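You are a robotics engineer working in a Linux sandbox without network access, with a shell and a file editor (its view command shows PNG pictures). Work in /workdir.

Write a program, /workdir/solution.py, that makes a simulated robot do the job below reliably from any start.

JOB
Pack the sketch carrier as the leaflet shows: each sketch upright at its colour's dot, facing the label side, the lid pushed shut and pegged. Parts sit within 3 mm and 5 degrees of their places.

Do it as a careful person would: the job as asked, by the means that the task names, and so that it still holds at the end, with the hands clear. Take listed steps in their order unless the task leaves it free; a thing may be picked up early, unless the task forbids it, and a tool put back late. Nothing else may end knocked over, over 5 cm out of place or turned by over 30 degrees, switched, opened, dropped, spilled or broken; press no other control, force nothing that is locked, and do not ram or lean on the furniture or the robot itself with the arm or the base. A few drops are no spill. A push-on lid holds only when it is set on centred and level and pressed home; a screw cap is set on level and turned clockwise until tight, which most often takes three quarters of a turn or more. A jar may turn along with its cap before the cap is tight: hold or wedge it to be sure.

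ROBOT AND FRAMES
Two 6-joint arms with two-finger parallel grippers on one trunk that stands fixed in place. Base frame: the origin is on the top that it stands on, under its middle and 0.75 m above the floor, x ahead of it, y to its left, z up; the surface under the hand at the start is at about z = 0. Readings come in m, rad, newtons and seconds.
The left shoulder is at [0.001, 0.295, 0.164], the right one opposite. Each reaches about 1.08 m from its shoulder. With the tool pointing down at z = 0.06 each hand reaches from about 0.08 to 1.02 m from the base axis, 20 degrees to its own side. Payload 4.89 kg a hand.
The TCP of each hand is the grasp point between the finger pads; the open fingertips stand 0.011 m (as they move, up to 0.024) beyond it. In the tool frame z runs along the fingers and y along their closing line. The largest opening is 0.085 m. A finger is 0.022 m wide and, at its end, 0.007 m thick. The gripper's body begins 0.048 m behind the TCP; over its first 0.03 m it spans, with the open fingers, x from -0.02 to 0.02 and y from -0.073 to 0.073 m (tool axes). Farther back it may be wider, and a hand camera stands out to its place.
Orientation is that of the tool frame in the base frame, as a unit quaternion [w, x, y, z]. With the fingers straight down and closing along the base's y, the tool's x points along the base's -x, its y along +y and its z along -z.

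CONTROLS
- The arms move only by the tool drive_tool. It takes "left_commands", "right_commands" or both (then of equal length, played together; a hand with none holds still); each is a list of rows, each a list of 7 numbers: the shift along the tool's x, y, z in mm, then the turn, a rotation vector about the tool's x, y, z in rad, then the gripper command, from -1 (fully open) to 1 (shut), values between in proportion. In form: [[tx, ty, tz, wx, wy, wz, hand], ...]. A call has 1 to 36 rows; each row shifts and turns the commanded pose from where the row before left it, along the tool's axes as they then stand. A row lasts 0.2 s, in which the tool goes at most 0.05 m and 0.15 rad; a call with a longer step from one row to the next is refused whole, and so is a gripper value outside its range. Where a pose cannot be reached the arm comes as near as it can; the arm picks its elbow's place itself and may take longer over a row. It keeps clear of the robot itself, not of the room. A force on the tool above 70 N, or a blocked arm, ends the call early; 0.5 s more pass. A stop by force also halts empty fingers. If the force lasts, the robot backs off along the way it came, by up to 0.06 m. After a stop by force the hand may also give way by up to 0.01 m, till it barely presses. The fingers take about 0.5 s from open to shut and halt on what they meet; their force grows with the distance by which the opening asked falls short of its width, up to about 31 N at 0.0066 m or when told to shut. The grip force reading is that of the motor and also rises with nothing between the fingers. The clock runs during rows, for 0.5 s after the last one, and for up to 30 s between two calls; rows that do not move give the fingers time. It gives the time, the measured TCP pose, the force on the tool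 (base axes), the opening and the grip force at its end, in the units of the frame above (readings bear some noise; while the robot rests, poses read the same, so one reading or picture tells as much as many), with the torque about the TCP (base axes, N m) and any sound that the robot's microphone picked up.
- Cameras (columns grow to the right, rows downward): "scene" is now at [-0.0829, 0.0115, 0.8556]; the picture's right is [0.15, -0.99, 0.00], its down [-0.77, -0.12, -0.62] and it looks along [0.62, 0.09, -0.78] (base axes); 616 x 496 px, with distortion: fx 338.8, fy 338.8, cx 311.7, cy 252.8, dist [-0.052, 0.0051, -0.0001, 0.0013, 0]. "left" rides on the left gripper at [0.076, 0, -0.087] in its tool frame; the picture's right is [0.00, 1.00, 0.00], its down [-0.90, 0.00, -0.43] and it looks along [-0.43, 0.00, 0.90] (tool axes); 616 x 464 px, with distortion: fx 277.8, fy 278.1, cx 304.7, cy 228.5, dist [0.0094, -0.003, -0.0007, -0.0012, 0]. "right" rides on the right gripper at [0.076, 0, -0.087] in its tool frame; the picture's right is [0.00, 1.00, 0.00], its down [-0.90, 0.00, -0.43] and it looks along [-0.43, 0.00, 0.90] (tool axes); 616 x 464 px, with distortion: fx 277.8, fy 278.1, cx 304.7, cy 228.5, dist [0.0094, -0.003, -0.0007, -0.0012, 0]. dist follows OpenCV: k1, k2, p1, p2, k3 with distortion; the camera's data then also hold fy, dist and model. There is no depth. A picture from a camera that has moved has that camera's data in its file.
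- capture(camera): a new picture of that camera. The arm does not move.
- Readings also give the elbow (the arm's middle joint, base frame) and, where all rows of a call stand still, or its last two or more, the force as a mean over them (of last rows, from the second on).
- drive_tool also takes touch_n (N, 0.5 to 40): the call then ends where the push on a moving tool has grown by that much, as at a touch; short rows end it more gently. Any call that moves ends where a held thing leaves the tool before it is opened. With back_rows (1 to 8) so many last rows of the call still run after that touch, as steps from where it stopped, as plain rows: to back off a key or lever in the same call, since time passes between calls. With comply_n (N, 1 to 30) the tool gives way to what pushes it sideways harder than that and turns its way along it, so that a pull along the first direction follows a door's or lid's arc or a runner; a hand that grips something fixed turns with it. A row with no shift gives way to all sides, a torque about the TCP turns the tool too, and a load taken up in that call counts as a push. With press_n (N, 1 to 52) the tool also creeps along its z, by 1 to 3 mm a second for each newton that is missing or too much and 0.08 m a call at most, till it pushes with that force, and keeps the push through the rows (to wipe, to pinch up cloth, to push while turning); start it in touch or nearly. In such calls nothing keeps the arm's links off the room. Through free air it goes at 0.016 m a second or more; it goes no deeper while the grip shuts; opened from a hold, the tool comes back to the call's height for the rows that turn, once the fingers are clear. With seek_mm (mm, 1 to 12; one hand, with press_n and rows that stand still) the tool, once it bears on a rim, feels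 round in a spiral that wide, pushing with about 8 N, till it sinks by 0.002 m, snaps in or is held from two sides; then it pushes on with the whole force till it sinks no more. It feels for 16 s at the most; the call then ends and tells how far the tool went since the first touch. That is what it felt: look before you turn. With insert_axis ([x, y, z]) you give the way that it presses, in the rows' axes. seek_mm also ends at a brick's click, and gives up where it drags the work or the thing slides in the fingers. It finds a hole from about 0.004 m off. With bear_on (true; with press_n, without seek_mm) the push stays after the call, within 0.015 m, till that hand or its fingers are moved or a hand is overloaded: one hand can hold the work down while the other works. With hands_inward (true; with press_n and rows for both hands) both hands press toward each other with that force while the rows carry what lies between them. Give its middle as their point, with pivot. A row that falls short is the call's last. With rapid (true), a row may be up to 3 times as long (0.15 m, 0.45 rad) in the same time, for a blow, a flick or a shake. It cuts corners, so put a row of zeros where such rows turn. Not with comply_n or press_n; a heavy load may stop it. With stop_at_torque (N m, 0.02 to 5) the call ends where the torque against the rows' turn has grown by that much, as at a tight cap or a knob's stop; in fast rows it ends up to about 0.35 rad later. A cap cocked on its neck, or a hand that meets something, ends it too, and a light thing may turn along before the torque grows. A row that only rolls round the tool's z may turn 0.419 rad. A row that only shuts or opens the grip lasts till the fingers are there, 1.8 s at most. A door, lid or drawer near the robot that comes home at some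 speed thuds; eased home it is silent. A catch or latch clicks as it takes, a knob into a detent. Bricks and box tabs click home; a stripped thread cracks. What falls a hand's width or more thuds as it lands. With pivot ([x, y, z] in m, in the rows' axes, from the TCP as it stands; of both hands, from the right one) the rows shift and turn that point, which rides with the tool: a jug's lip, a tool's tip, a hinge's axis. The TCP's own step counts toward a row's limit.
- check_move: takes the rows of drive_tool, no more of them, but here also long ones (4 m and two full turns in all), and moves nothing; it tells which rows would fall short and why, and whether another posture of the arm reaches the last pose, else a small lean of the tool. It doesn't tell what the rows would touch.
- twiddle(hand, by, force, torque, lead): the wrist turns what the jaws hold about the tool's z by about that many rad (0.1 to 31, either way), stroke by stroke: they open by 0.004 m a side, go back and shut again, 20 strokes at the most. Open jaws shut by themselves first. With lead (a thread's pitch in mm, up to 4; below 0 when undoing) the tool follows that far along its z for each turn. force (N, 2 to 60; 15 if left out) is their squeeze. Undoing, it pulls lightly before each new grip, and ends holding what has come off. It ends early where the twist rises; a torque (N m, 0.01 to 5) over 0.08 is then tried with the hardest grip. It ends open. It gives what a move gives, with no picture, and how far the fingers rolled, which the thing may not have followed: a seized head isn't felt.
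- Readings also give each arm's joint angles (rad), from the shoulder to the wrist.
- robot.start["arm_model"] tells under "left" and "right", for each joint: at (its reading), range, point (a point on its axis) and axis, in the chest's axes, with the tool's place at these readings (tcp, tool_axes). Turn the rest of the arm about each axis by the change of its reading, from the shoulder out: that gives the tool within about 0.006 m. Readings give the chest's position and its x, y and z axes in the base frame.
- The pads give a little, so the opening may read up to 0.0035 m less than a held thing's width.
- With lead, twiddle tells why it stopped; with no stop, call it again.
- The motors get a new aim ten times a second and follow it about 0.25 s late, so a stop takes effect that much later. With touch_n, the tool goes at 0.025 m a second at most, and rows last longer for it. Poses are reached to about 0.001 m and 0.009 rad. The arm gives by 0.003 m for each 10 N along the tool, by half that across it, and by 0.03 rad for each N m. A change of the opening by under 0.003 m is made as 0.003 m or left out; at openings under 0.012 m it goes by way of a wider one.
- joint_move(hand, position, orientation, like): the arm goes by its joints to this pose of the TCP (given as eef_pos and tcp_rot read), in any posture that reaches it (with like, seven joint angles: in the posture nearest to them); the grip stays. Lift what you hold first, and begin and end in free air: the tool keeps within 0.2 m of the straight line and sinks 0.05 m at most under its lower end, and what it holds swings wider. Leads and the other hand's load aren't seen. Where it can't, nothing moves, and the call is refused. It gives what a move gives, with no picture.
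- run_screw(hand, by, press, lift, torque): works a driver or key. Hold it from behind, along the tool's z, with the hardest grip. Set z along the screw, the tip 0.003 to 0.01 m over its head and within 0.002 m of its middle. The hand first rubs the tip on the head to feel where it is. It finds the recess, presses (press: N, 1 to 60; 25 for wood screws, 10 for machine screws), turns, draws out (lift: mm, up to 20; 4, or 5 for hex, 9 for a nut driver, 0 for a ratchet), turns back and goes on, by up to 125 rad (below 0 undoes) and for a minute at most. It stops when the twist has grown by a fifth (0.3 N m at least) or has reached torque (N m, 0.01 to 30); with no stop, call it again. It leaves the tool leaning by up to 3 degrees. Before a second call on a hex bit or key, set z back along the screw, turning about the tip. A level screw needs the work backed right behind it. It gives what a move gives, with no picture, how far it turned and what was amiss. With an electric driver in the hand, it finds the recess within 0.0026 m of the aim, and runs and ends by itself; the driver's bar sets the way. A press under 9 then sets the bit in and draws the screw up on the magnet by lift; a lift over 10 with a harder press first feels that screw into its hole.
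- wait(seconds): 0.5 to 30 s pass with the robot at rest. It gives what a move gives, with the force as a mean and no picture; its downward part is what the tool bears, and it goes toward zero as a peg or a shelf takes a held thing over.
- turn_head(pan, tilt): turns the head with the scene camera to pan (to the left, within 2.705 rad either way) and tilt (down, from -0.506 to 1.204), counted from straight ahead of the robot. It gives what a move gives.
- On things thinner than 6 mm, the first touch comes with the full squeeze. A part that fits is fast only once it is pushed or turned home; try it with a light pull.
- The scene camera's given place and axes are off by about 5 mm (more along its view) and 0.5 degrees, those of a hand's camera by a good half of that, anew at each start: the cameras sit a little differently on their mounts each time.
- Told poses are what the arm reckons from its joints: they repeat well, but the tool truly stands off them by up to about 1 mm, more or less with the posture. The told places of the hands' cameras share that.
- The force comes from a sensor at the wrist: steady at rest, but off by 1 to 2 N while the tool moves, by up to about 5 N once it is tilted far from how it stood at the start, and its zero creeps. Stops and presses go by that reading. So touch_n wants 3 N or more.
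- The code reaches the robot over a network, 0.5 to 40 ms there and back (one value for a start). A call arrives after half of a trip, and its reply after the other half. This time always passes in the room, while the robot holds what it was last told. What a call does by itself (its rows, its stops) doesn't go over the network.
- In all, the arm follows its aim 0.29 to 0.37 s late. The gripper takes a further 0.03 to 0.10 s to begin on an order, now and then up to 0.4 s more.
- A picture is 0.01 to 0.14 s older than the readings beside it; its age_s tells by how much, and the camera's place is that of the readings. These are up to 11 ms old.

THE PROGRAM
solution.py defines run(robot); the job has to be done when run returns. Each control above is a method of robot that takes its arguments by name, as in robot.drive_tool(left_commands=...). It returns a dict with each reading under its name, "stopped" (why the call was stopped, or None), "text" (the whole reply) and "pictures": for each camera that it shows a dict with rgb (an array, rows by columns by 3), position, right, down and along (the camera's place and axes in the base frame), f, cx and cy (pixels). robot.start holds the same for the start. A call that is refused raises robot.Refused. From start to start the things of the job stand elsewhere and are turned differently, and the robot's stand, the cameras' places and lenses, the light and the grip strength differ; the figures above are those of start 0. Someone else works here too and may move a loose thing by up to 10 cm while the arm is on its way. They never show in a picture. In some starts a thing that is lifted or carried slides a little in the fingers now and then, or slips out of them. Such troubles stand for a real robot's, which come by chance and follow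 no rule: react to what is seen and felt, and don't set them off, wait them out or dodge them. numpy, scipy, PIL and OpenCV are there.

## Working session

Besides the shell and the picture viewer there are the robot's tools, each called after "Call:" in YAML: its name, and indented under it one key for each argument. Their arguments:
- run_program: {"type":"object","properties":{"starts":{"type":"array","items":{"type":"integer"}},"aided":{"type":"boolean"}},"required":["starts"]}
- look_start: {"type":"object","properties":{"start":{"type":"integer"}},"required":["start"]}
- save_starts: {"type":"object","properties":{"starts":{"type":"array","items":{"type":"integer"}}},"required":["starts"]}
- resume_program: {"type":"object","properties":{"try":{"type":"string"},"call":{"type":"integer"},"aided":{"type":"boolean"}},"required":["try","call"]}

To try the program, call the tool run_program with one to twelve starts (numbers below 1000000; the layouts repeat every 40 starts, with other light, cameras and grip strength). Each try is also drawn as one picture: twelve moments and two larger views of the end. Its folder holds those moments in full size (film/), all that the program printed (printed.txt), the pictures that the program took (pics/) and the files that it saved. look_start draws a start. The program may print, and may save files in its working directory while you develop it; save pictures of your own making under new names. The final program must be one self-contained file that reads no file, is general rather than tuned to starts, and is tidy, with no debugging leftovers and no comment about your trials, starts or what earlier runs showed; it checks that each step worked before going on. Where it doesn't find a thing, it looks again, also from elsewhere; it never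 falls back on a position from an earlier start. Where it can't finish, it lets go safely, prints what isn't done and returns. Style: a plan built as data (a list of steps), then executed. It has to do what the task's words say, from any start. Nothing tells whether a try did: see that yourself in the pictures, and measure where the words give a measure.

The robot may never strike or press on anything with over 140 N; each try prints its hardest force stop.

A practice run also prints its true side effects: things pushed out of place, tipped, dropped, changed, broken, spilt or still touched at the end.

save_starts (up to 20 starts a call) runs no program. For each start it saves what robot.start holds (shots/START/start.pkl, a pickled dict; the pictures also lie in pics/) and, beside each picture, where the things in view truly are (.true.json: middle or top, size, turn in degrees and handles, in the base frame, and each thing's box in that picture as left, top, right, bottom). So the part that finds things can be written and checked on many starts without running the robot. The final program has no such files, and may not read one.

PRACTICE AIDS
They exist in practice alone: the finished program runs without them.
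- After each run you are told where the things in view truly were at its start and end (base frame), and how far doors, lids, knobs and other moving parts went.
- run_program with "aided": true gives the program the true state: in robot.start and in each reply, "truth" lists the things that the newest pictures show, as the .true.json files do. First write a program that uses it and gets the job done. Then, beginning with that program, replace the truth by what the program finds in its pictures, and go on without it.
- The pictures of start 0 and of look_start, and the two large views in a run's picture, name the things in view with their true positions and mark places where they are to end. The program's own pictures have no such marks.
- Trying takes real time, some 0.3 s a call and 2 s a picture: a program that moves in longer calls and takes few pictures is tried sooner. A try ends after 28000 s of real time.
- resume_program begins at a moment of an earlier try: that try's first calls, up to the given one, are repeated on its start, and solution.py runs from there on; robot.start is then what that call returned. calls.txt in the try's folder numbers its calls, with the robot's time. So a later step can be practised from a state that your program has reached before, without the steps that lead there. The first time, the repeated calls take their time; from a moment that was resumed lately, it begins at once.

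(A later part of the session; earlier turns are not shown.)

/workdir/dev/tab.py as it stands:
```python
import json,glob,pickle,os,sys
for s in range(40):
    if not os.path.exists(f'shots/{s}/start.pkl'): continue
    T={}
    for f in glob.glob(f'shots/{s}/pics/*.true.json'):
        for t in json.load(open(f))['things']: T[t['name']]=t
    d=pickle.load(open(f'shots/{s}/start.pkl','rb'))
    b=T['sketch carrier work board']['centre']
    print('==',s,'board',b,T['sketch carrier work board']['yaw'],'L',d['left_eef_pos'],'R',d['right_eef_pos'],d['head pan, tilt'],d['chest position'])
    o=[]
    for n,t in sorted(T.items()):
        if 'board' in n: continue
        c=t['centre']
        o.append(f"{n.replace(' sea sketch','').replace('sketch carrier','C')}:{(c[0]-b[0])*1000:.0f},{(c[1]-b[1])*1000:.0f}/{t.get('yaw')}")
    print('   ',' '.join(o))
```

View /workdir/dev/m.png

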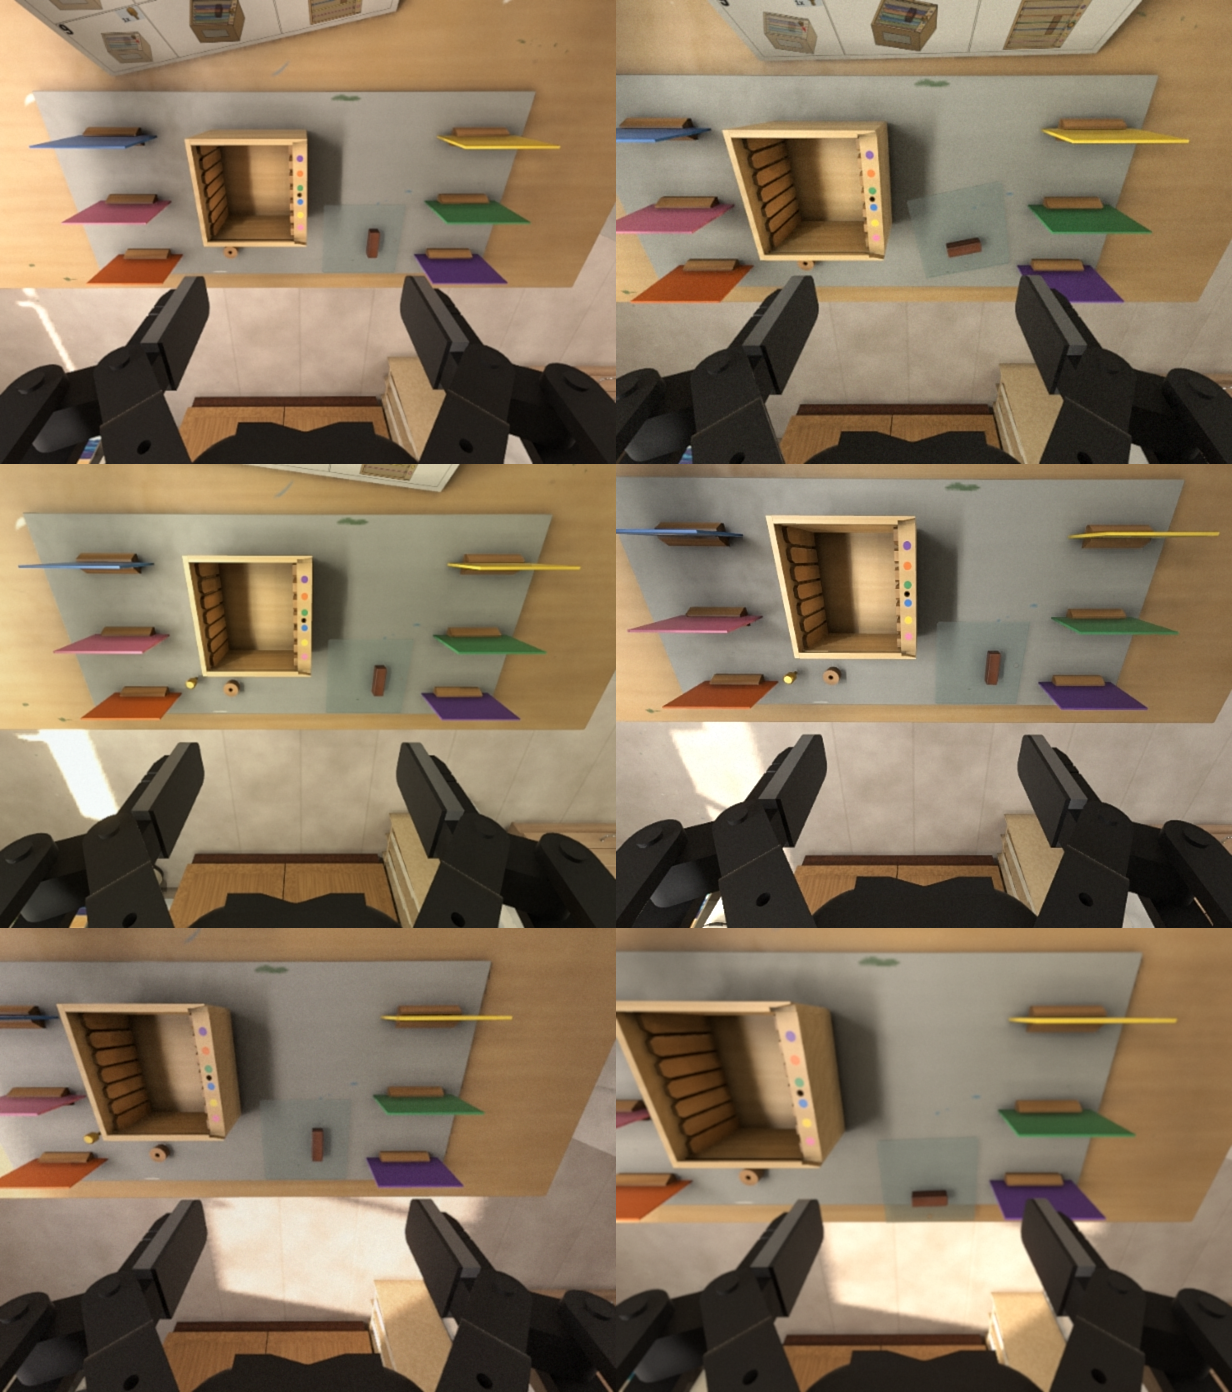

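```bash
cd /workdir; sed -i "s/    b=T\['sketch carrier work board'\]\['centre'\]/    if 'sketch carrier work board' not in T: print(s,list(T)); continue\n    b=T['sketch carrier work board']['centre']/" dev/tab.py; python3 dev/tab.py | tail -14;  python3 - <<'E'
import pickle,cv2,numpy as np
ims=[]
for s in [8,10,11,20,29,33]:
    d=pickle.load(open(f'shots/{s}/start.pkl','rb'))
    ims.append(cv2.resize(d['pictures']['scene']['rgb'][:,:,::-1],(616,496)))
    print(s,d['pictures']['scene']['position'],d['pictures']['scene']['f'],d['pictures']['scene']['rgb'].shape,d['pictures']['left']['f'],d['pictures']['left']['rgb'].shape)
cv2.imwrite('dev/m.png',np.vstack([np.hstack(ims[:2]),np.hstack(ims[2:4]),np.hstack(ims[4:])]))
E
```

```text
    blue:-99,-270/90.0 green:11,305/90.0 locking peg:67,-101/157.0 orange:121,-270/90.0 pink:11,-270/90.0 purple:121,305/90.0 C:-35,-44/90.0 C leaflet:-308,-29/88.0 sliding lid:88,136/90.0 yellow:-99,305/90.0
33 ['pink sea sketch', 'yellow sea sketch', 'blue sea sketch', 'green sea sketch', 'orange sea sketch', 'purple sea sketch', 'sliding lid', 'locking peg', 'sketch carrier leaflet', 'sketch carrier']
== 34 board [0.6, -0.05, 0.015] 90.0 L [0.5606, 0.0014, 0.3546] R [0.4227, -0.3693, 0.3593] [-0.075, 0.878] [-0.0, -0.0001, 0.164]
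    blue:-99,-270/90.0 green:11,305/90.0 locking peg:116,-144/142.0 orange:121,-270/90.0 pink:11,-270/90.0 purple:121,305/90.0 C:-35,-44/90.0 C leaflet:-306,-67/97.0 sliding lid:88,136/90.0 yellow:-99,305/90.0
== 35 board [0.55, -0.05, 0.015] 90.0 L [0.4729, 0.0405, 0.3961] R [0.5579, -0.4226, 0.3912] [-0.108, 0.908] [0.0, 0.0, 0.1641]
    blue:-99,-270/90.0 green:11,305/90.0 locking peg:27,-181/-25.0 orange:121,-270/90.0 pink:11,-270/90.0 purple:121,305/90.0 C:-35,-44/90.0 C leaflet:-318,24/97.0 sliding lid:103,140/106.0 yellow:-99,305/90.0
== 36 board [0.6, 0.05, 0.015] 90.0 L [0.4463, 0.1617, 0.3738] R [0.4794, -0.292, 0.3491] [0.068, 0.88] [0.0, 0.0001, 0.1642]
    blue:-99,-270/90.0 green:11,305/90.0 orange:121,-270/90.0 pink:11,-270/90.0 purple:121,305/90.0 C:-35,-44/90.0 C leaflet:-303,-45/84.0 sliding lid:88,136/90.0 yellow:-99,305/90.0
== 37 board [0.55, 0.0, 0.015] 90.0 L [0.4735, 0.0356, 0.3948] R [0.5686, -0.4194, 0.3649] [0.25, 0.698] [0.0002, -0.0001, 0.1641]
    blue:-99,-270/90.0 green:11,305/90.0 locking peg:139,-156/15.0 orange:121,-270/90.0 pink:11,-270/90.0 purple:121,305/90.0 C:-35,-44/90.0 C leaflet:-325,-21/99.0 sliding lid:88,136/90.0 yellow:-99,305/90.0
== 38 board [0.5, 0.05, 0.015] 90.0 L [0.4654, 0.0937, 0.3695] R [0.4645, -0.3143, 0.334] [0.147, 0.935] [0.0001, -0.0001, 0.1641]
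    blue:-99,-270/90.0 green:11,305/90.0 locking peg:68,-123/-104.0 orange:121,-270/90.0 pink:11,-270/90.0 purple:121,305/90.0 C:-35,-44/90.0 C leaflet:-328,-19/92.0 sliding lid:62,137/78.0 yellow:-99,305/90.0
== 39 board [0.5, 0.05, 0.015] 90.0 L [0.5452, 0.1341, 0.2879] R [0.5847, -0.3392, 0.3253] [0.108, 0.951] [-0.0, 0.0, 0.164]
    blue:-99,-270/90.0 green:11,305/90.0 locking peg:155,-94/148.0 orange:121,-270/90.0 pink:11,-270/90.0 purple:121,305/90.0 C:-35,-44/90.0 C leaflet:-315,-57/91.0 sliding lid:41,132/6.0 yellow:-99,305/90.0
8 [-0.0847 -0.0059  0.8499] 275.1 (496, 616, 3) 277.8 (464, 616, 3)
10 [-0.0799  0.0072  0.859 ] 287.3 (496, 616, 3) 277.8 (464, 616, 3)
11 [-0.0816  0.0018  0.8562] 310.2 (496, 616, 3) 277.8 (464, 616, 3)
20 [-0.0806 -0.0037  0.8577] 307.3 (496, 616, 3) 277.8 (464, 616, 3)
29 [-0.0713  0.0123  0.876 ] 277.3 (496, 616, 3) 277.8 (464, 616, 3)
33 [-0.0783 -0.0021  0.8611] 350.1 (496, 616, 3) 277.8 (464, 616, 3)
```

View /workdir/dev/m.png

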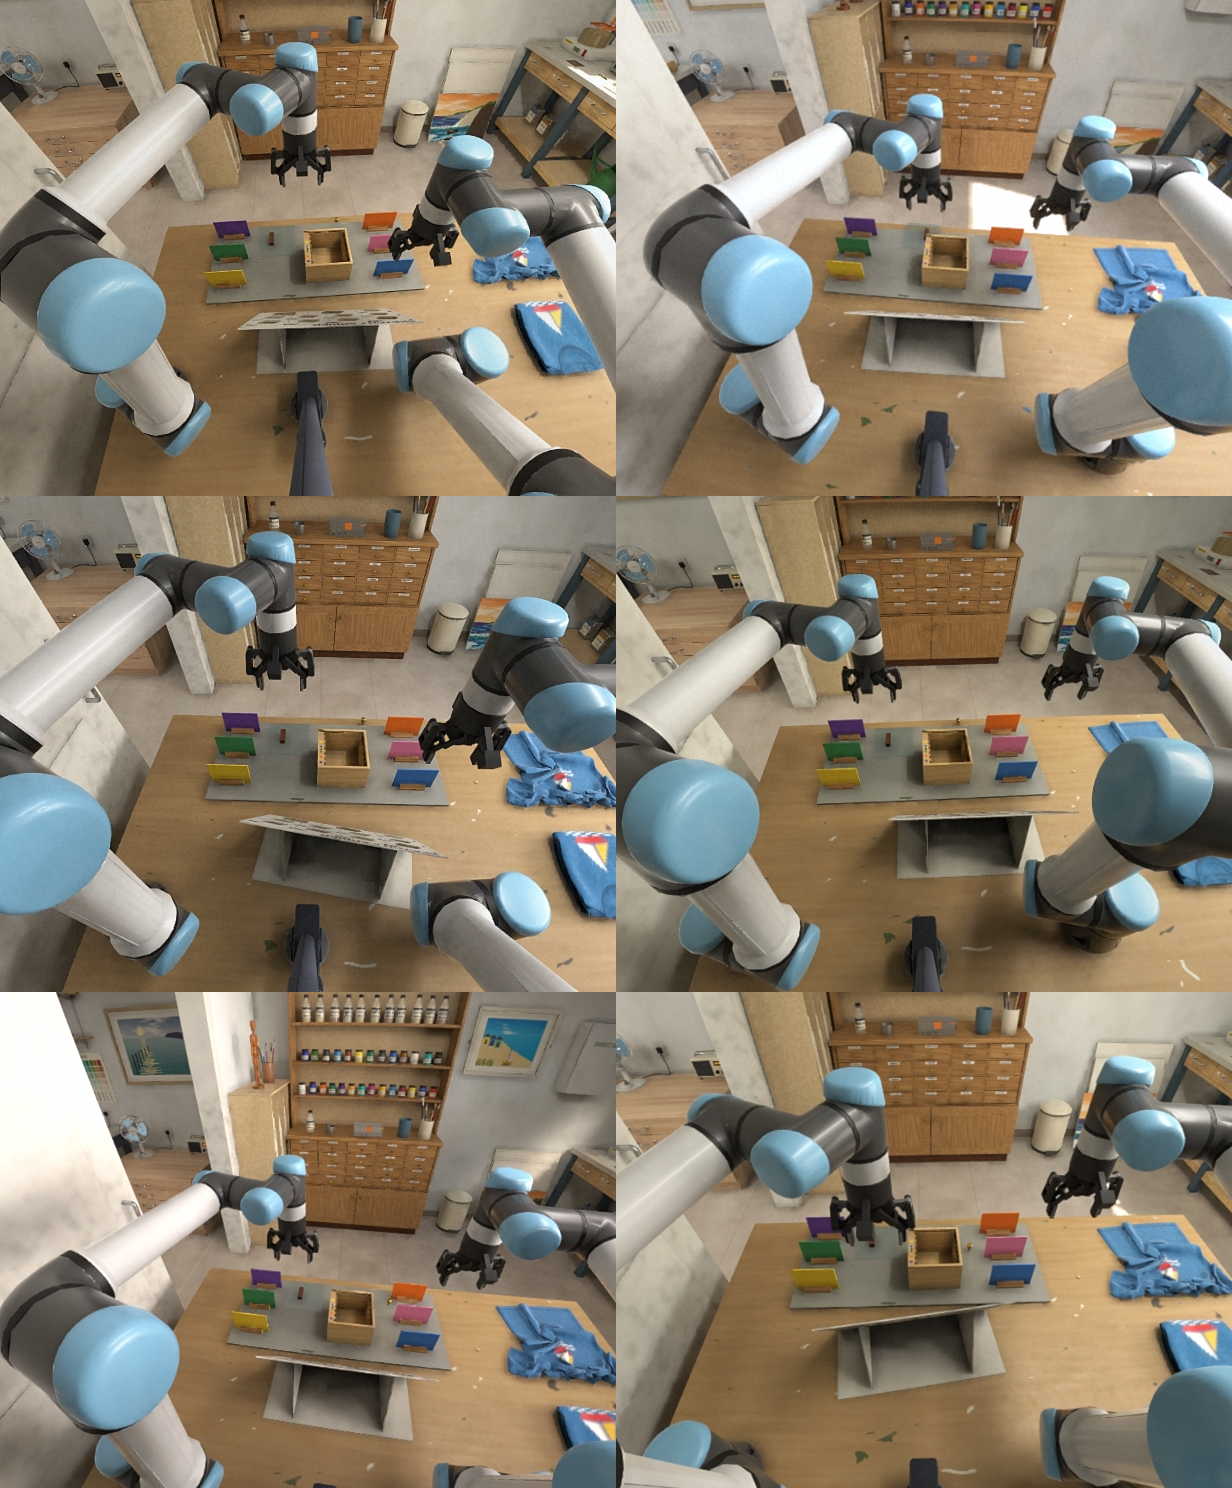

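```bash
cd /workdir; cat > dev/lib0.py <<'E'
import numpy as np, cv2, pickle, time
from scipy.spatial.transform import Rotation as Rot
def Rq(q): return Rot.from_quat([q[1],q[2],q[3],q[0]]).as_matrix()
DOWN=np.diag([-1.,1,-1])
def Rz(a): return Rot.from_euler('z',a,degrees=True).as_matrix()
def Ry(a): return Rot.from_euler('y',a,degrees=True).as_matrix()
def Rx(a): return Rot.from_euler('x',a,degrees=True).as_matrix()
CAM=np.array([0.076,0,-0.087])
class B:
    def __init__(s,robot):
        s.r=robot; s.last=robot.start; s.g={'left':-1,'right':-1}; s.n=0
    def pose(s,h): return np.array(s.last[h+'_eef_pos']),Rq(s.last[h+'_tcp_rot'])
    def rows(s,h,p,R,g,step=0.04,turn=0.13,fr=None):
        p0,R0=fr or s.pose(h)
        w=Rot.from_matrix(R0.T@R).as_rotvec()
        n=max(1,int(np.ceil(max(np.linalg.norm(p-p0)/step,np.linalg.norm(w)/turn))))
        out=[];Rc=R0
        for i in range(n):
            out.append([*(Rc.T@(p-p0)/n*1000),*(w/n),g]); Rc=Rc@Rot.from_rotvec(w/n).as_matrix()
        return [[float(v) for v in r] for r in out]
    def go(s,h,p,R=None,g=None,step=0.04,still=0,**k):
        p=np.array(p,float)
        if R is None: R=s.pose(h)[1]
        if g is not None: s.g[h]=g
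        rows=s.rows(h,p,R,s.g[h],step)+[[0,0,0,0,0,0,s.g[h]]]*still
        while rows:
            t=time.time()
            s.last=s.r.drive_tool(**{h+'_commands':rows[:36]},**k); rows=rows[36:]
            if s.last['stopped']: break
        q,Q=s.pose(h)
        print(h,'go',np.round(p,4),'err mm',np.round((q-p)*1000,1),'rot',np.round(np.degrees(Rot.from_matrix(Q@R.T).as_rotvec()),2),'F',s.last[h+'_ft_force'],'gap',s.last[h+'_finger_gap'],s.last[h+'_grasp_force'],'stop',s.last['stopped'],'t',s.last['clock'],list(s.last.get('pictures',{})),'J',s.last[h+'_joint angles'])
        return s.last
    def snap(s,c,name):
        r=s.r.capture(camera=c); p=r['pictures'][c]
        p=dict(p); p['rgb']=np.array(p['rgb'])
        if c!='scene': p['tcp']=r.get(c+'_eef_pos'); p['rot']=r.get(c+'_tcp_rot')
        p['truth']=r.get('truth')
        pickle.dump(p,open(name+'.pkl','wb')); cv2.imwrite(name+'.png',p['rgb'][:,:,::-1]); return p
    def look(s,h,target,yaw,pitch,dist,name):
        # camera looks at the target; pitch = angle from straight down
        R=Rz(yaw)@Ry(-(pitch-25.55))@DOWN
        along=R@np.array([-0.4313,0,0.9022])
        s.go(h,np.array(target)-along*dist-R@CAM,R)
        return s.snap(h,name)
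E
cat dev/lib0.py > solution.py; cat >> solution.py <<'E'
def run(robot):
    b=B(robot)
    T={t['name']:t for t in robot.start['truth']} if isinstance(robot.start['truth'],list) else None
    print(robot.start['truth'])
    C=np.array([0.515,0.006,0.12])
    b.go('right',[0.5,-0.45,0.4],DOWN)
    b.look('left',C,0,0,0.25,'top0')
    print(b.last['text'])
    b.look('left',C,-90,0,0.25,'top90')
    b.look('left',C+[0,0.07,0],-90,0,0.17,'top90b')
    b.look('left',C+[0,0.07,0],-90,45,0.2,'mouth')
    b.look('left',C+[0,0.0,0],-90,25,0.4,'ov')
    b.look('left',C+[0,0.0,0],-170,25,0.4,'ov2')
    b.look('left',[0.3,-0.01,0.14],-169,55,0.33,'leaf')
    b.look('left',[0.28,0.09,0.16],-169,55,0.22,'leafa')
    b.look('left',[0.3,-0.11,0.16],-169,55,0.22,'leafb')
    b.look('left',[0.59,0.0,0.07],-170,55,0.35,'label')
E
```

```text
(no output)
```

Call:
run_program:
  starts: [0]
  aided: true

```text
start 0: the program ran to its end; ended at 23 s after 21 calls; force stops 0; side effects: none; picture: runs/004_start0/film.png
truly, at the start (base frame, m): pink sea sketch middle [0.561, -0.22, 0.056], turned 90.0 degrees; yellow sea sketch middle [0.451, 0.355, 0.056], turned 90.0 degrees; blue sea sketch middle [0.451, -0.22, 0.056], turned 90.0 degrees; green sea sketch middle [0.561, 0.355, 0.056], turned 90.0 degrees; orange sea sketch middle [0.671, -0.22, 0.056], turned 90.0 degrees; purple sea sketch middle [0.671, 0.355, 0.056], turned 90.0 degrees; sliding lid middle [0.638, 0.186, 0.023], turned 90.0 degrees; locking peg middle [0.62, -0.08, 0.027], turned 16.0 degrees; sketch carrier middle [0.515, 0.006, 0.065], turned 90.0 degrees; sketch carrier work board middle [0.55, 0.05, 0.015], turned 90.0 degrees; sketch carrier leaflet middle [0.232, -0.02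, 0.133], turned 101.0 degrees
truly, at the end (base frame, m): pink sea sketch middle [0.561, -0.22, 0.056], turned 90.0 degrees; yellow sea sketch middle [0.451, 0.355, 0.056], turned 90.0 degrees; blue sea sketch middle [0.451, -0.22, 0.056], turned 90.0 degrees; green sea sketch middle [0.561, 0.355, 0.056], turned 90.0 degrees; orange sea sketch middle [0.671, -0.22, 0.056], turned 90.0 degrees; sliding lid middle [0.638, 0.186, 0.023], turned 90.0 degrees; locking peg middle [0.62, -0.08, 0.027], turned 16.0 degrees; sketch carrier middle [0.515, 0.006, 0.065], turned 90.0 degrees; sketch carrier work board middle [0.55, 0.05, 0.015], turned 90.0 degrees
1.395, 0.387]
clock: 3.3
left_eef_pos: [0.5455, 0.0063, 0.2588]
left_tcp_rot: [-0.221, 0.0, 0.975, 0.001]
left_ft_force: [0.4, -0.2, 1.7]
left_wrist_torque: [0.02, -0.01, -0.02]
left_finger_gap: 0.0853
left_grasp_force: 0.0
left_joint angles: [0.426, 0.557, 0.0, 1.035, 1.182, 1.395, 0.387]
left_elbow: [0.262, 0.3209, 0.5251]
right_eef_pos: [0.4999, -0.4503, 0.3998]
right_tcp_rot: [0.0, 0.0, 1.0, 0.0]
right_ft_force: [-0.1, 1.0, -0.5]
right_wrist_torque: [-0.12, 0.01, -0.02]
right_finger_gap: 0.0853
right_grasp_force: 0.1
right_joint angles: [-0.377, -0.161, 0.0, 1.581, 1.422, 1.571, -0.377]
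right_elbow: [0.0001, -0.3891, 0.5839]
left joints allow a turn about the tool's z of: [3.316, -2.618]
chest position: [-0.0001, 0.0001, 0.1638]
chest axes: [[1.0, -0.0001, 0.0], [0.0001, 1.0, 0.0], [0.0, 0.0, 1.0]]
head pan, tilt: [0.148, 0.895]
left go [ 0.515  -0.025   0.2587] err mm [ 1.2 -0.4  0.3] rot [-0.31  0.11 -0.14] F [-0.1, -0.1, 0.7] gap 0.0853 0.0 stop None t 6.7 [] J [0.689, 0.527, 0.0, 1.105, 1.34, 1.908, -0.834]
left go [0.515  0.045  0.1787] err mm [-0.9  0.7  0.7] rot [-0.05 -0.14 -0.11] F [0.6, -0.4, 1.2] gap 0.0853 0.0 stop None t 8.0 [] J [0.607, 0.431, 0.0, 1.466, 1.635, 1.936, -0.915]
left go [0.515  0.1168 0.2047] err mm [-0.1 -0.9  0.4] rot [ 0.25 -0.25  0.45] F [-0.2, 1.2, 0.7] gap 0.0853 0.0 stop None t 10.2 [] J [0.192, 0.073, 0.0, 1.922, 2.066, 1.243, -1.361]
left go [0.515  0.0999 0.3948] err mm [ 1.   0.6 -0.9] rot [-0.06  0.16 -0.4 ] F [0.8, 0.6, -0.5] gap 0.0853 0.1 stop None t 12.0 [] J [0.37, 0.126, 0.0, 1.314, 1.435, 1.578, -1.206]
left go [0.6075 0.0223 0.3948] err mm [-0.1 -0.3 -0.1] rot [0.27 0.34 0.21] F [-0.8, 1.4, 0.6] gap 0.0853 0.1 stop None t 14.9 [] J [0.431, 0.44, 0.0, 0.904, 1.346, 1.578, -2.532]
left go [0.4584 0.0208 0.2909] err mm [ 0.3  0.  -0.4] rot [-0.23 -0.62  0.11] F [0.4, -0.7, 1.3] gap 0.0853 0.1 stop None t 16.7 [] J [0.419, 0.333, 0.0, 1.295, 1.208, 1.285, -2.592]
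left go [0.3499 0.1036 0.2478] err mm [-0.   0.4  0.4] rot [-0.05  0.1  -0.31] F [0.6, -0.8, 0.5] gap 0.0853 0.1 stop None t 18.3 [] J [0.354, 0.028, 0.0, 1.766, 1.34, 1.314, -2.66]
left go [ 0.3699 -0.0964  0.2478] err mm [ 1.   0.3 -0.8] rot [ 0.37  0.17 -0.06] F [-0.3, 0.4, 1.5] gap 0.0853 0.1 stop None t 20.2 [] J [0.651, 0.387, 0.0, 1.347, 1.37, 1.199, -2.367]
left go [0.765  0.0309 0.2324] err mm [-64.  -18.3   1.6] rot [-0.5  -0.16  0.7 ] F [-0.2, 0.3, 0.3] gap 0.0853 0.0 stop None t 23.1 [] J [0.311, 1.117, 0.0, 0.093, 0.754, 1.328, -2.704]
```

```bash
cd /workdir; ls runs/004_start0 runs/004_start0/*/; head -c 2500 runs/004_start0/printed.txt | tail -c 900; cat > dev/mont.py <<'E'
import sys,cv2,numpy as np
# usage: mont.py out cols scale files...
out,cols,sc=sys.argv[1],int(sys.argv[2]),float(sys.argv[3])
ims=[]
for f in sys.argv[4:]:
    i=cv2.imread(f); i=cv2.resize(i,None,fx=sc,fy=sc,interpolation=cv2.INTER_CUBIC if sc>1 else cv2.INTER_AREA)
    cv2.putText(i,'/'.join(f.split('/')[-2:])[-34:],(3,12),0,0.4,(0,255,0),1); ims.append(i)
h=max(i.shape[0] for i in ims); w=max(i.shape[1] for i in ims)
rows=-(-len(ims)//cols); M=np.zeros((rows*h,cols*w,3),np.uint8)
for k,i in enumerate(ims): M[k//cols*h:k//cols*h+i.shape[0],k%cols*w:k%cols*w+i.shape[1]]=i
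cv2.imwrite(out,M)
E
python3 dev/mont.py dev/m.png 1 2 runs/004_start0/leaf.png; python3 dev/mont.py dev/m2.png 2 1.4 runs/004_start0/{top90,top90b,mouth,label}.png
```

```text
runs/004_start0:
calls.txt
film
film.png
label.pkl
label.png
leaf.pkl
leaf.png
leafa.pkl
leafa.png
leafb.pkl
leafb.png
mouth.pkl
mouth.png
ov.pkl
ov.png
ov2.pkl
ov2.png
pics
printed.txt
solution.py
top0.pkl
top0.png
top90.pkl
top90.png
top90b.pkl
top90b.png

runs/004_start0/film/:
00_0s.png
01_0s.png
02_7s.png
03_7s.png
04_7s.png
05_12s.png
06_12s.png
07_18s.png
08_18s.png
09_18s.png
10_23s.png
11_23s.png

runs/004_start0/pics/:
000_left.json
000_left.png
000_right.json
000_right.png
000_scene.json
000_scene.png
003_left.json
003_left.png
006_left.json
006_left.png
008_left.json
008_left.png
010_left.json
010_left.png
013_left.json
013_left.png
015_left.json
015_left.png
017_left.json
017_left.png
020_left.json
020_left.png
022_left.json
022_left.png
024_left.json
024_left.png
 [0.0, 0.265]}]
right go [ 0.5  -0.45  0.4 ] err mm [-0.2 -0.2 -0.3] rot [ 0.23 -0.11  0.  ] F [-0.1, 0.8, -0.7] gap 0.0853 0.0 stop None t 1.6 [] J [-0.379, -0.161, 0.0, 1.583, 1.422, 1.567, -0.379]
left go [0.546  0.006  0.2587] err mm [-0.5  0.3  0.1] rot [ 0.11 -0.01 -0.03] F [0.4, -0.2, 1.7] gap 0.0853 0.0 stop None t 3.3 [] J [0.426, 0.557, 0.0, 1.035, 1.182, 1.395, 0.387]
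clock: 3.3
left_eef_pos: [0.5455, 0.0063, 0.2588]
left_tcp_rot: [-0.221, 0.0, 0.975, 0.001]
left_ft_force: [0.4, -0.2, 1.7]
left_wrist_torque: [0.02, -0.01, -0.02]
left_finger_gap: 0.0853
left_grasp_force: 0.0
left_joint angles: [0.426, 0.557, 0.0, 1.035, 1.182, 1.395, 0.387]
left_elbow: [0.262, 0.3209, 0.5251]
right_eef_pos: [0.4999, -0.4503, 0.3998]
right_tcp_rot: [0.0, 0.0, 1.0, 0.0]
right_ft_force: [-0.1, 1.0, -0.5]
right_wrist_torque: [-0.12, 0.01, -0.02]
right_finger_gap: 0.0853
right_grasp_force: 0.1
right
```

View /workdir/dev/m.png

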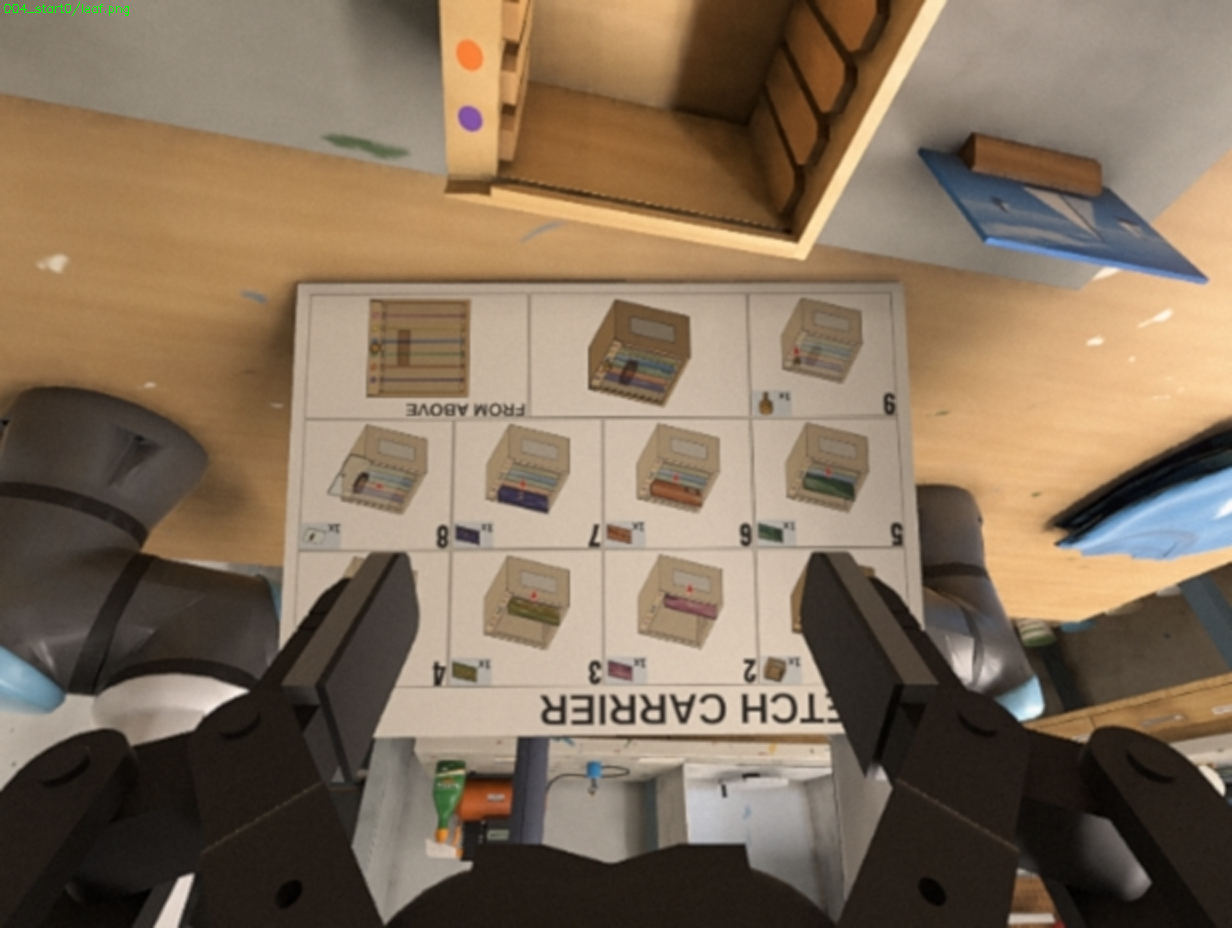

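View /workdir/dev/m2.png

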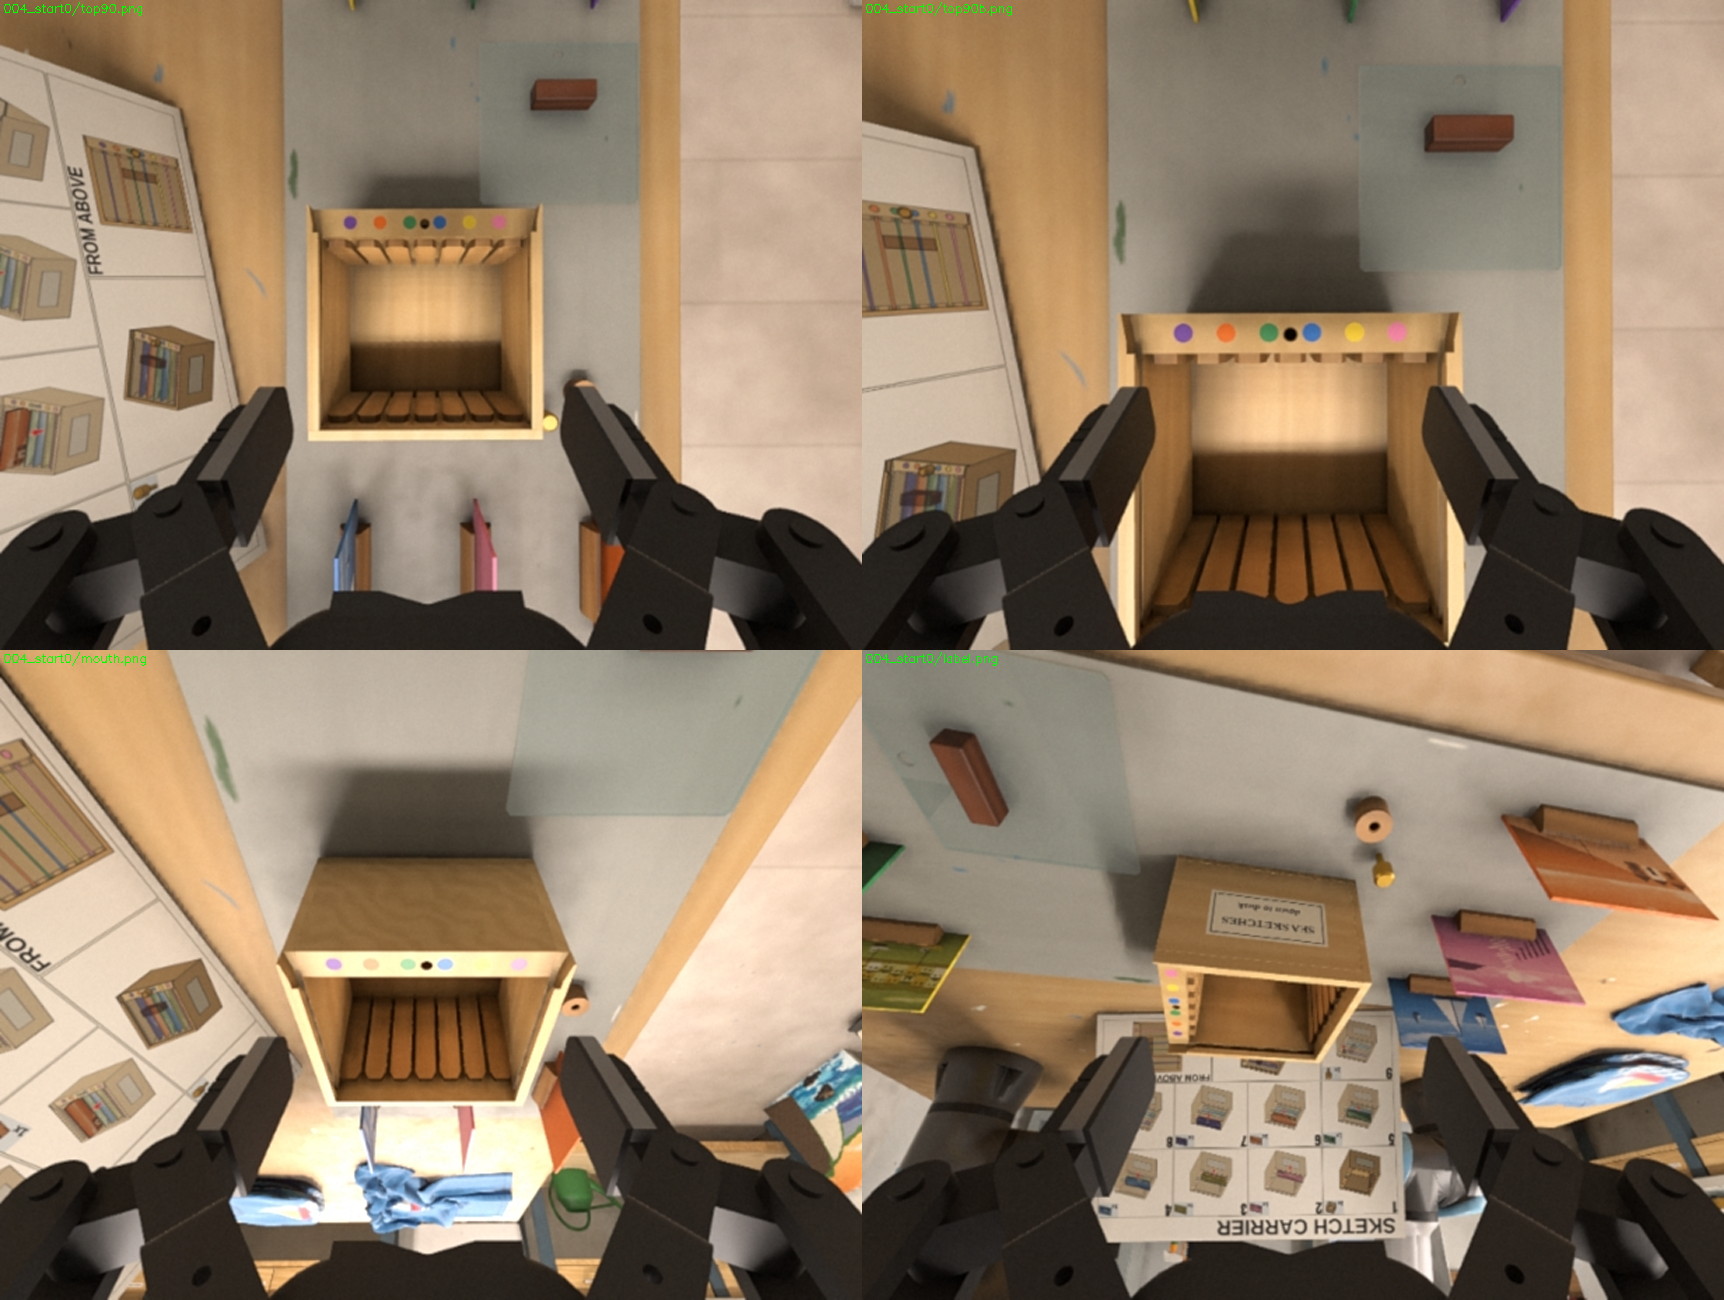

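```bash
cd /workdir; python3 - <<'E'
import cv2,numpy as np
a=cv2.imread('runs/004_start0/leafa.png')[::-1,::-1]; b=cv2.imread('runs/004_start0/leafb.png')[::-1,::-1]
cv2.imwrite('dev/m.png',np.vstack([cv2.resize(i[100:420,60:560],None,fx=2.6,fy=2.6,interpolation=cv2.INTER_CUBIC) for i in (a,b)]))
E
```

```text
(no output)
```

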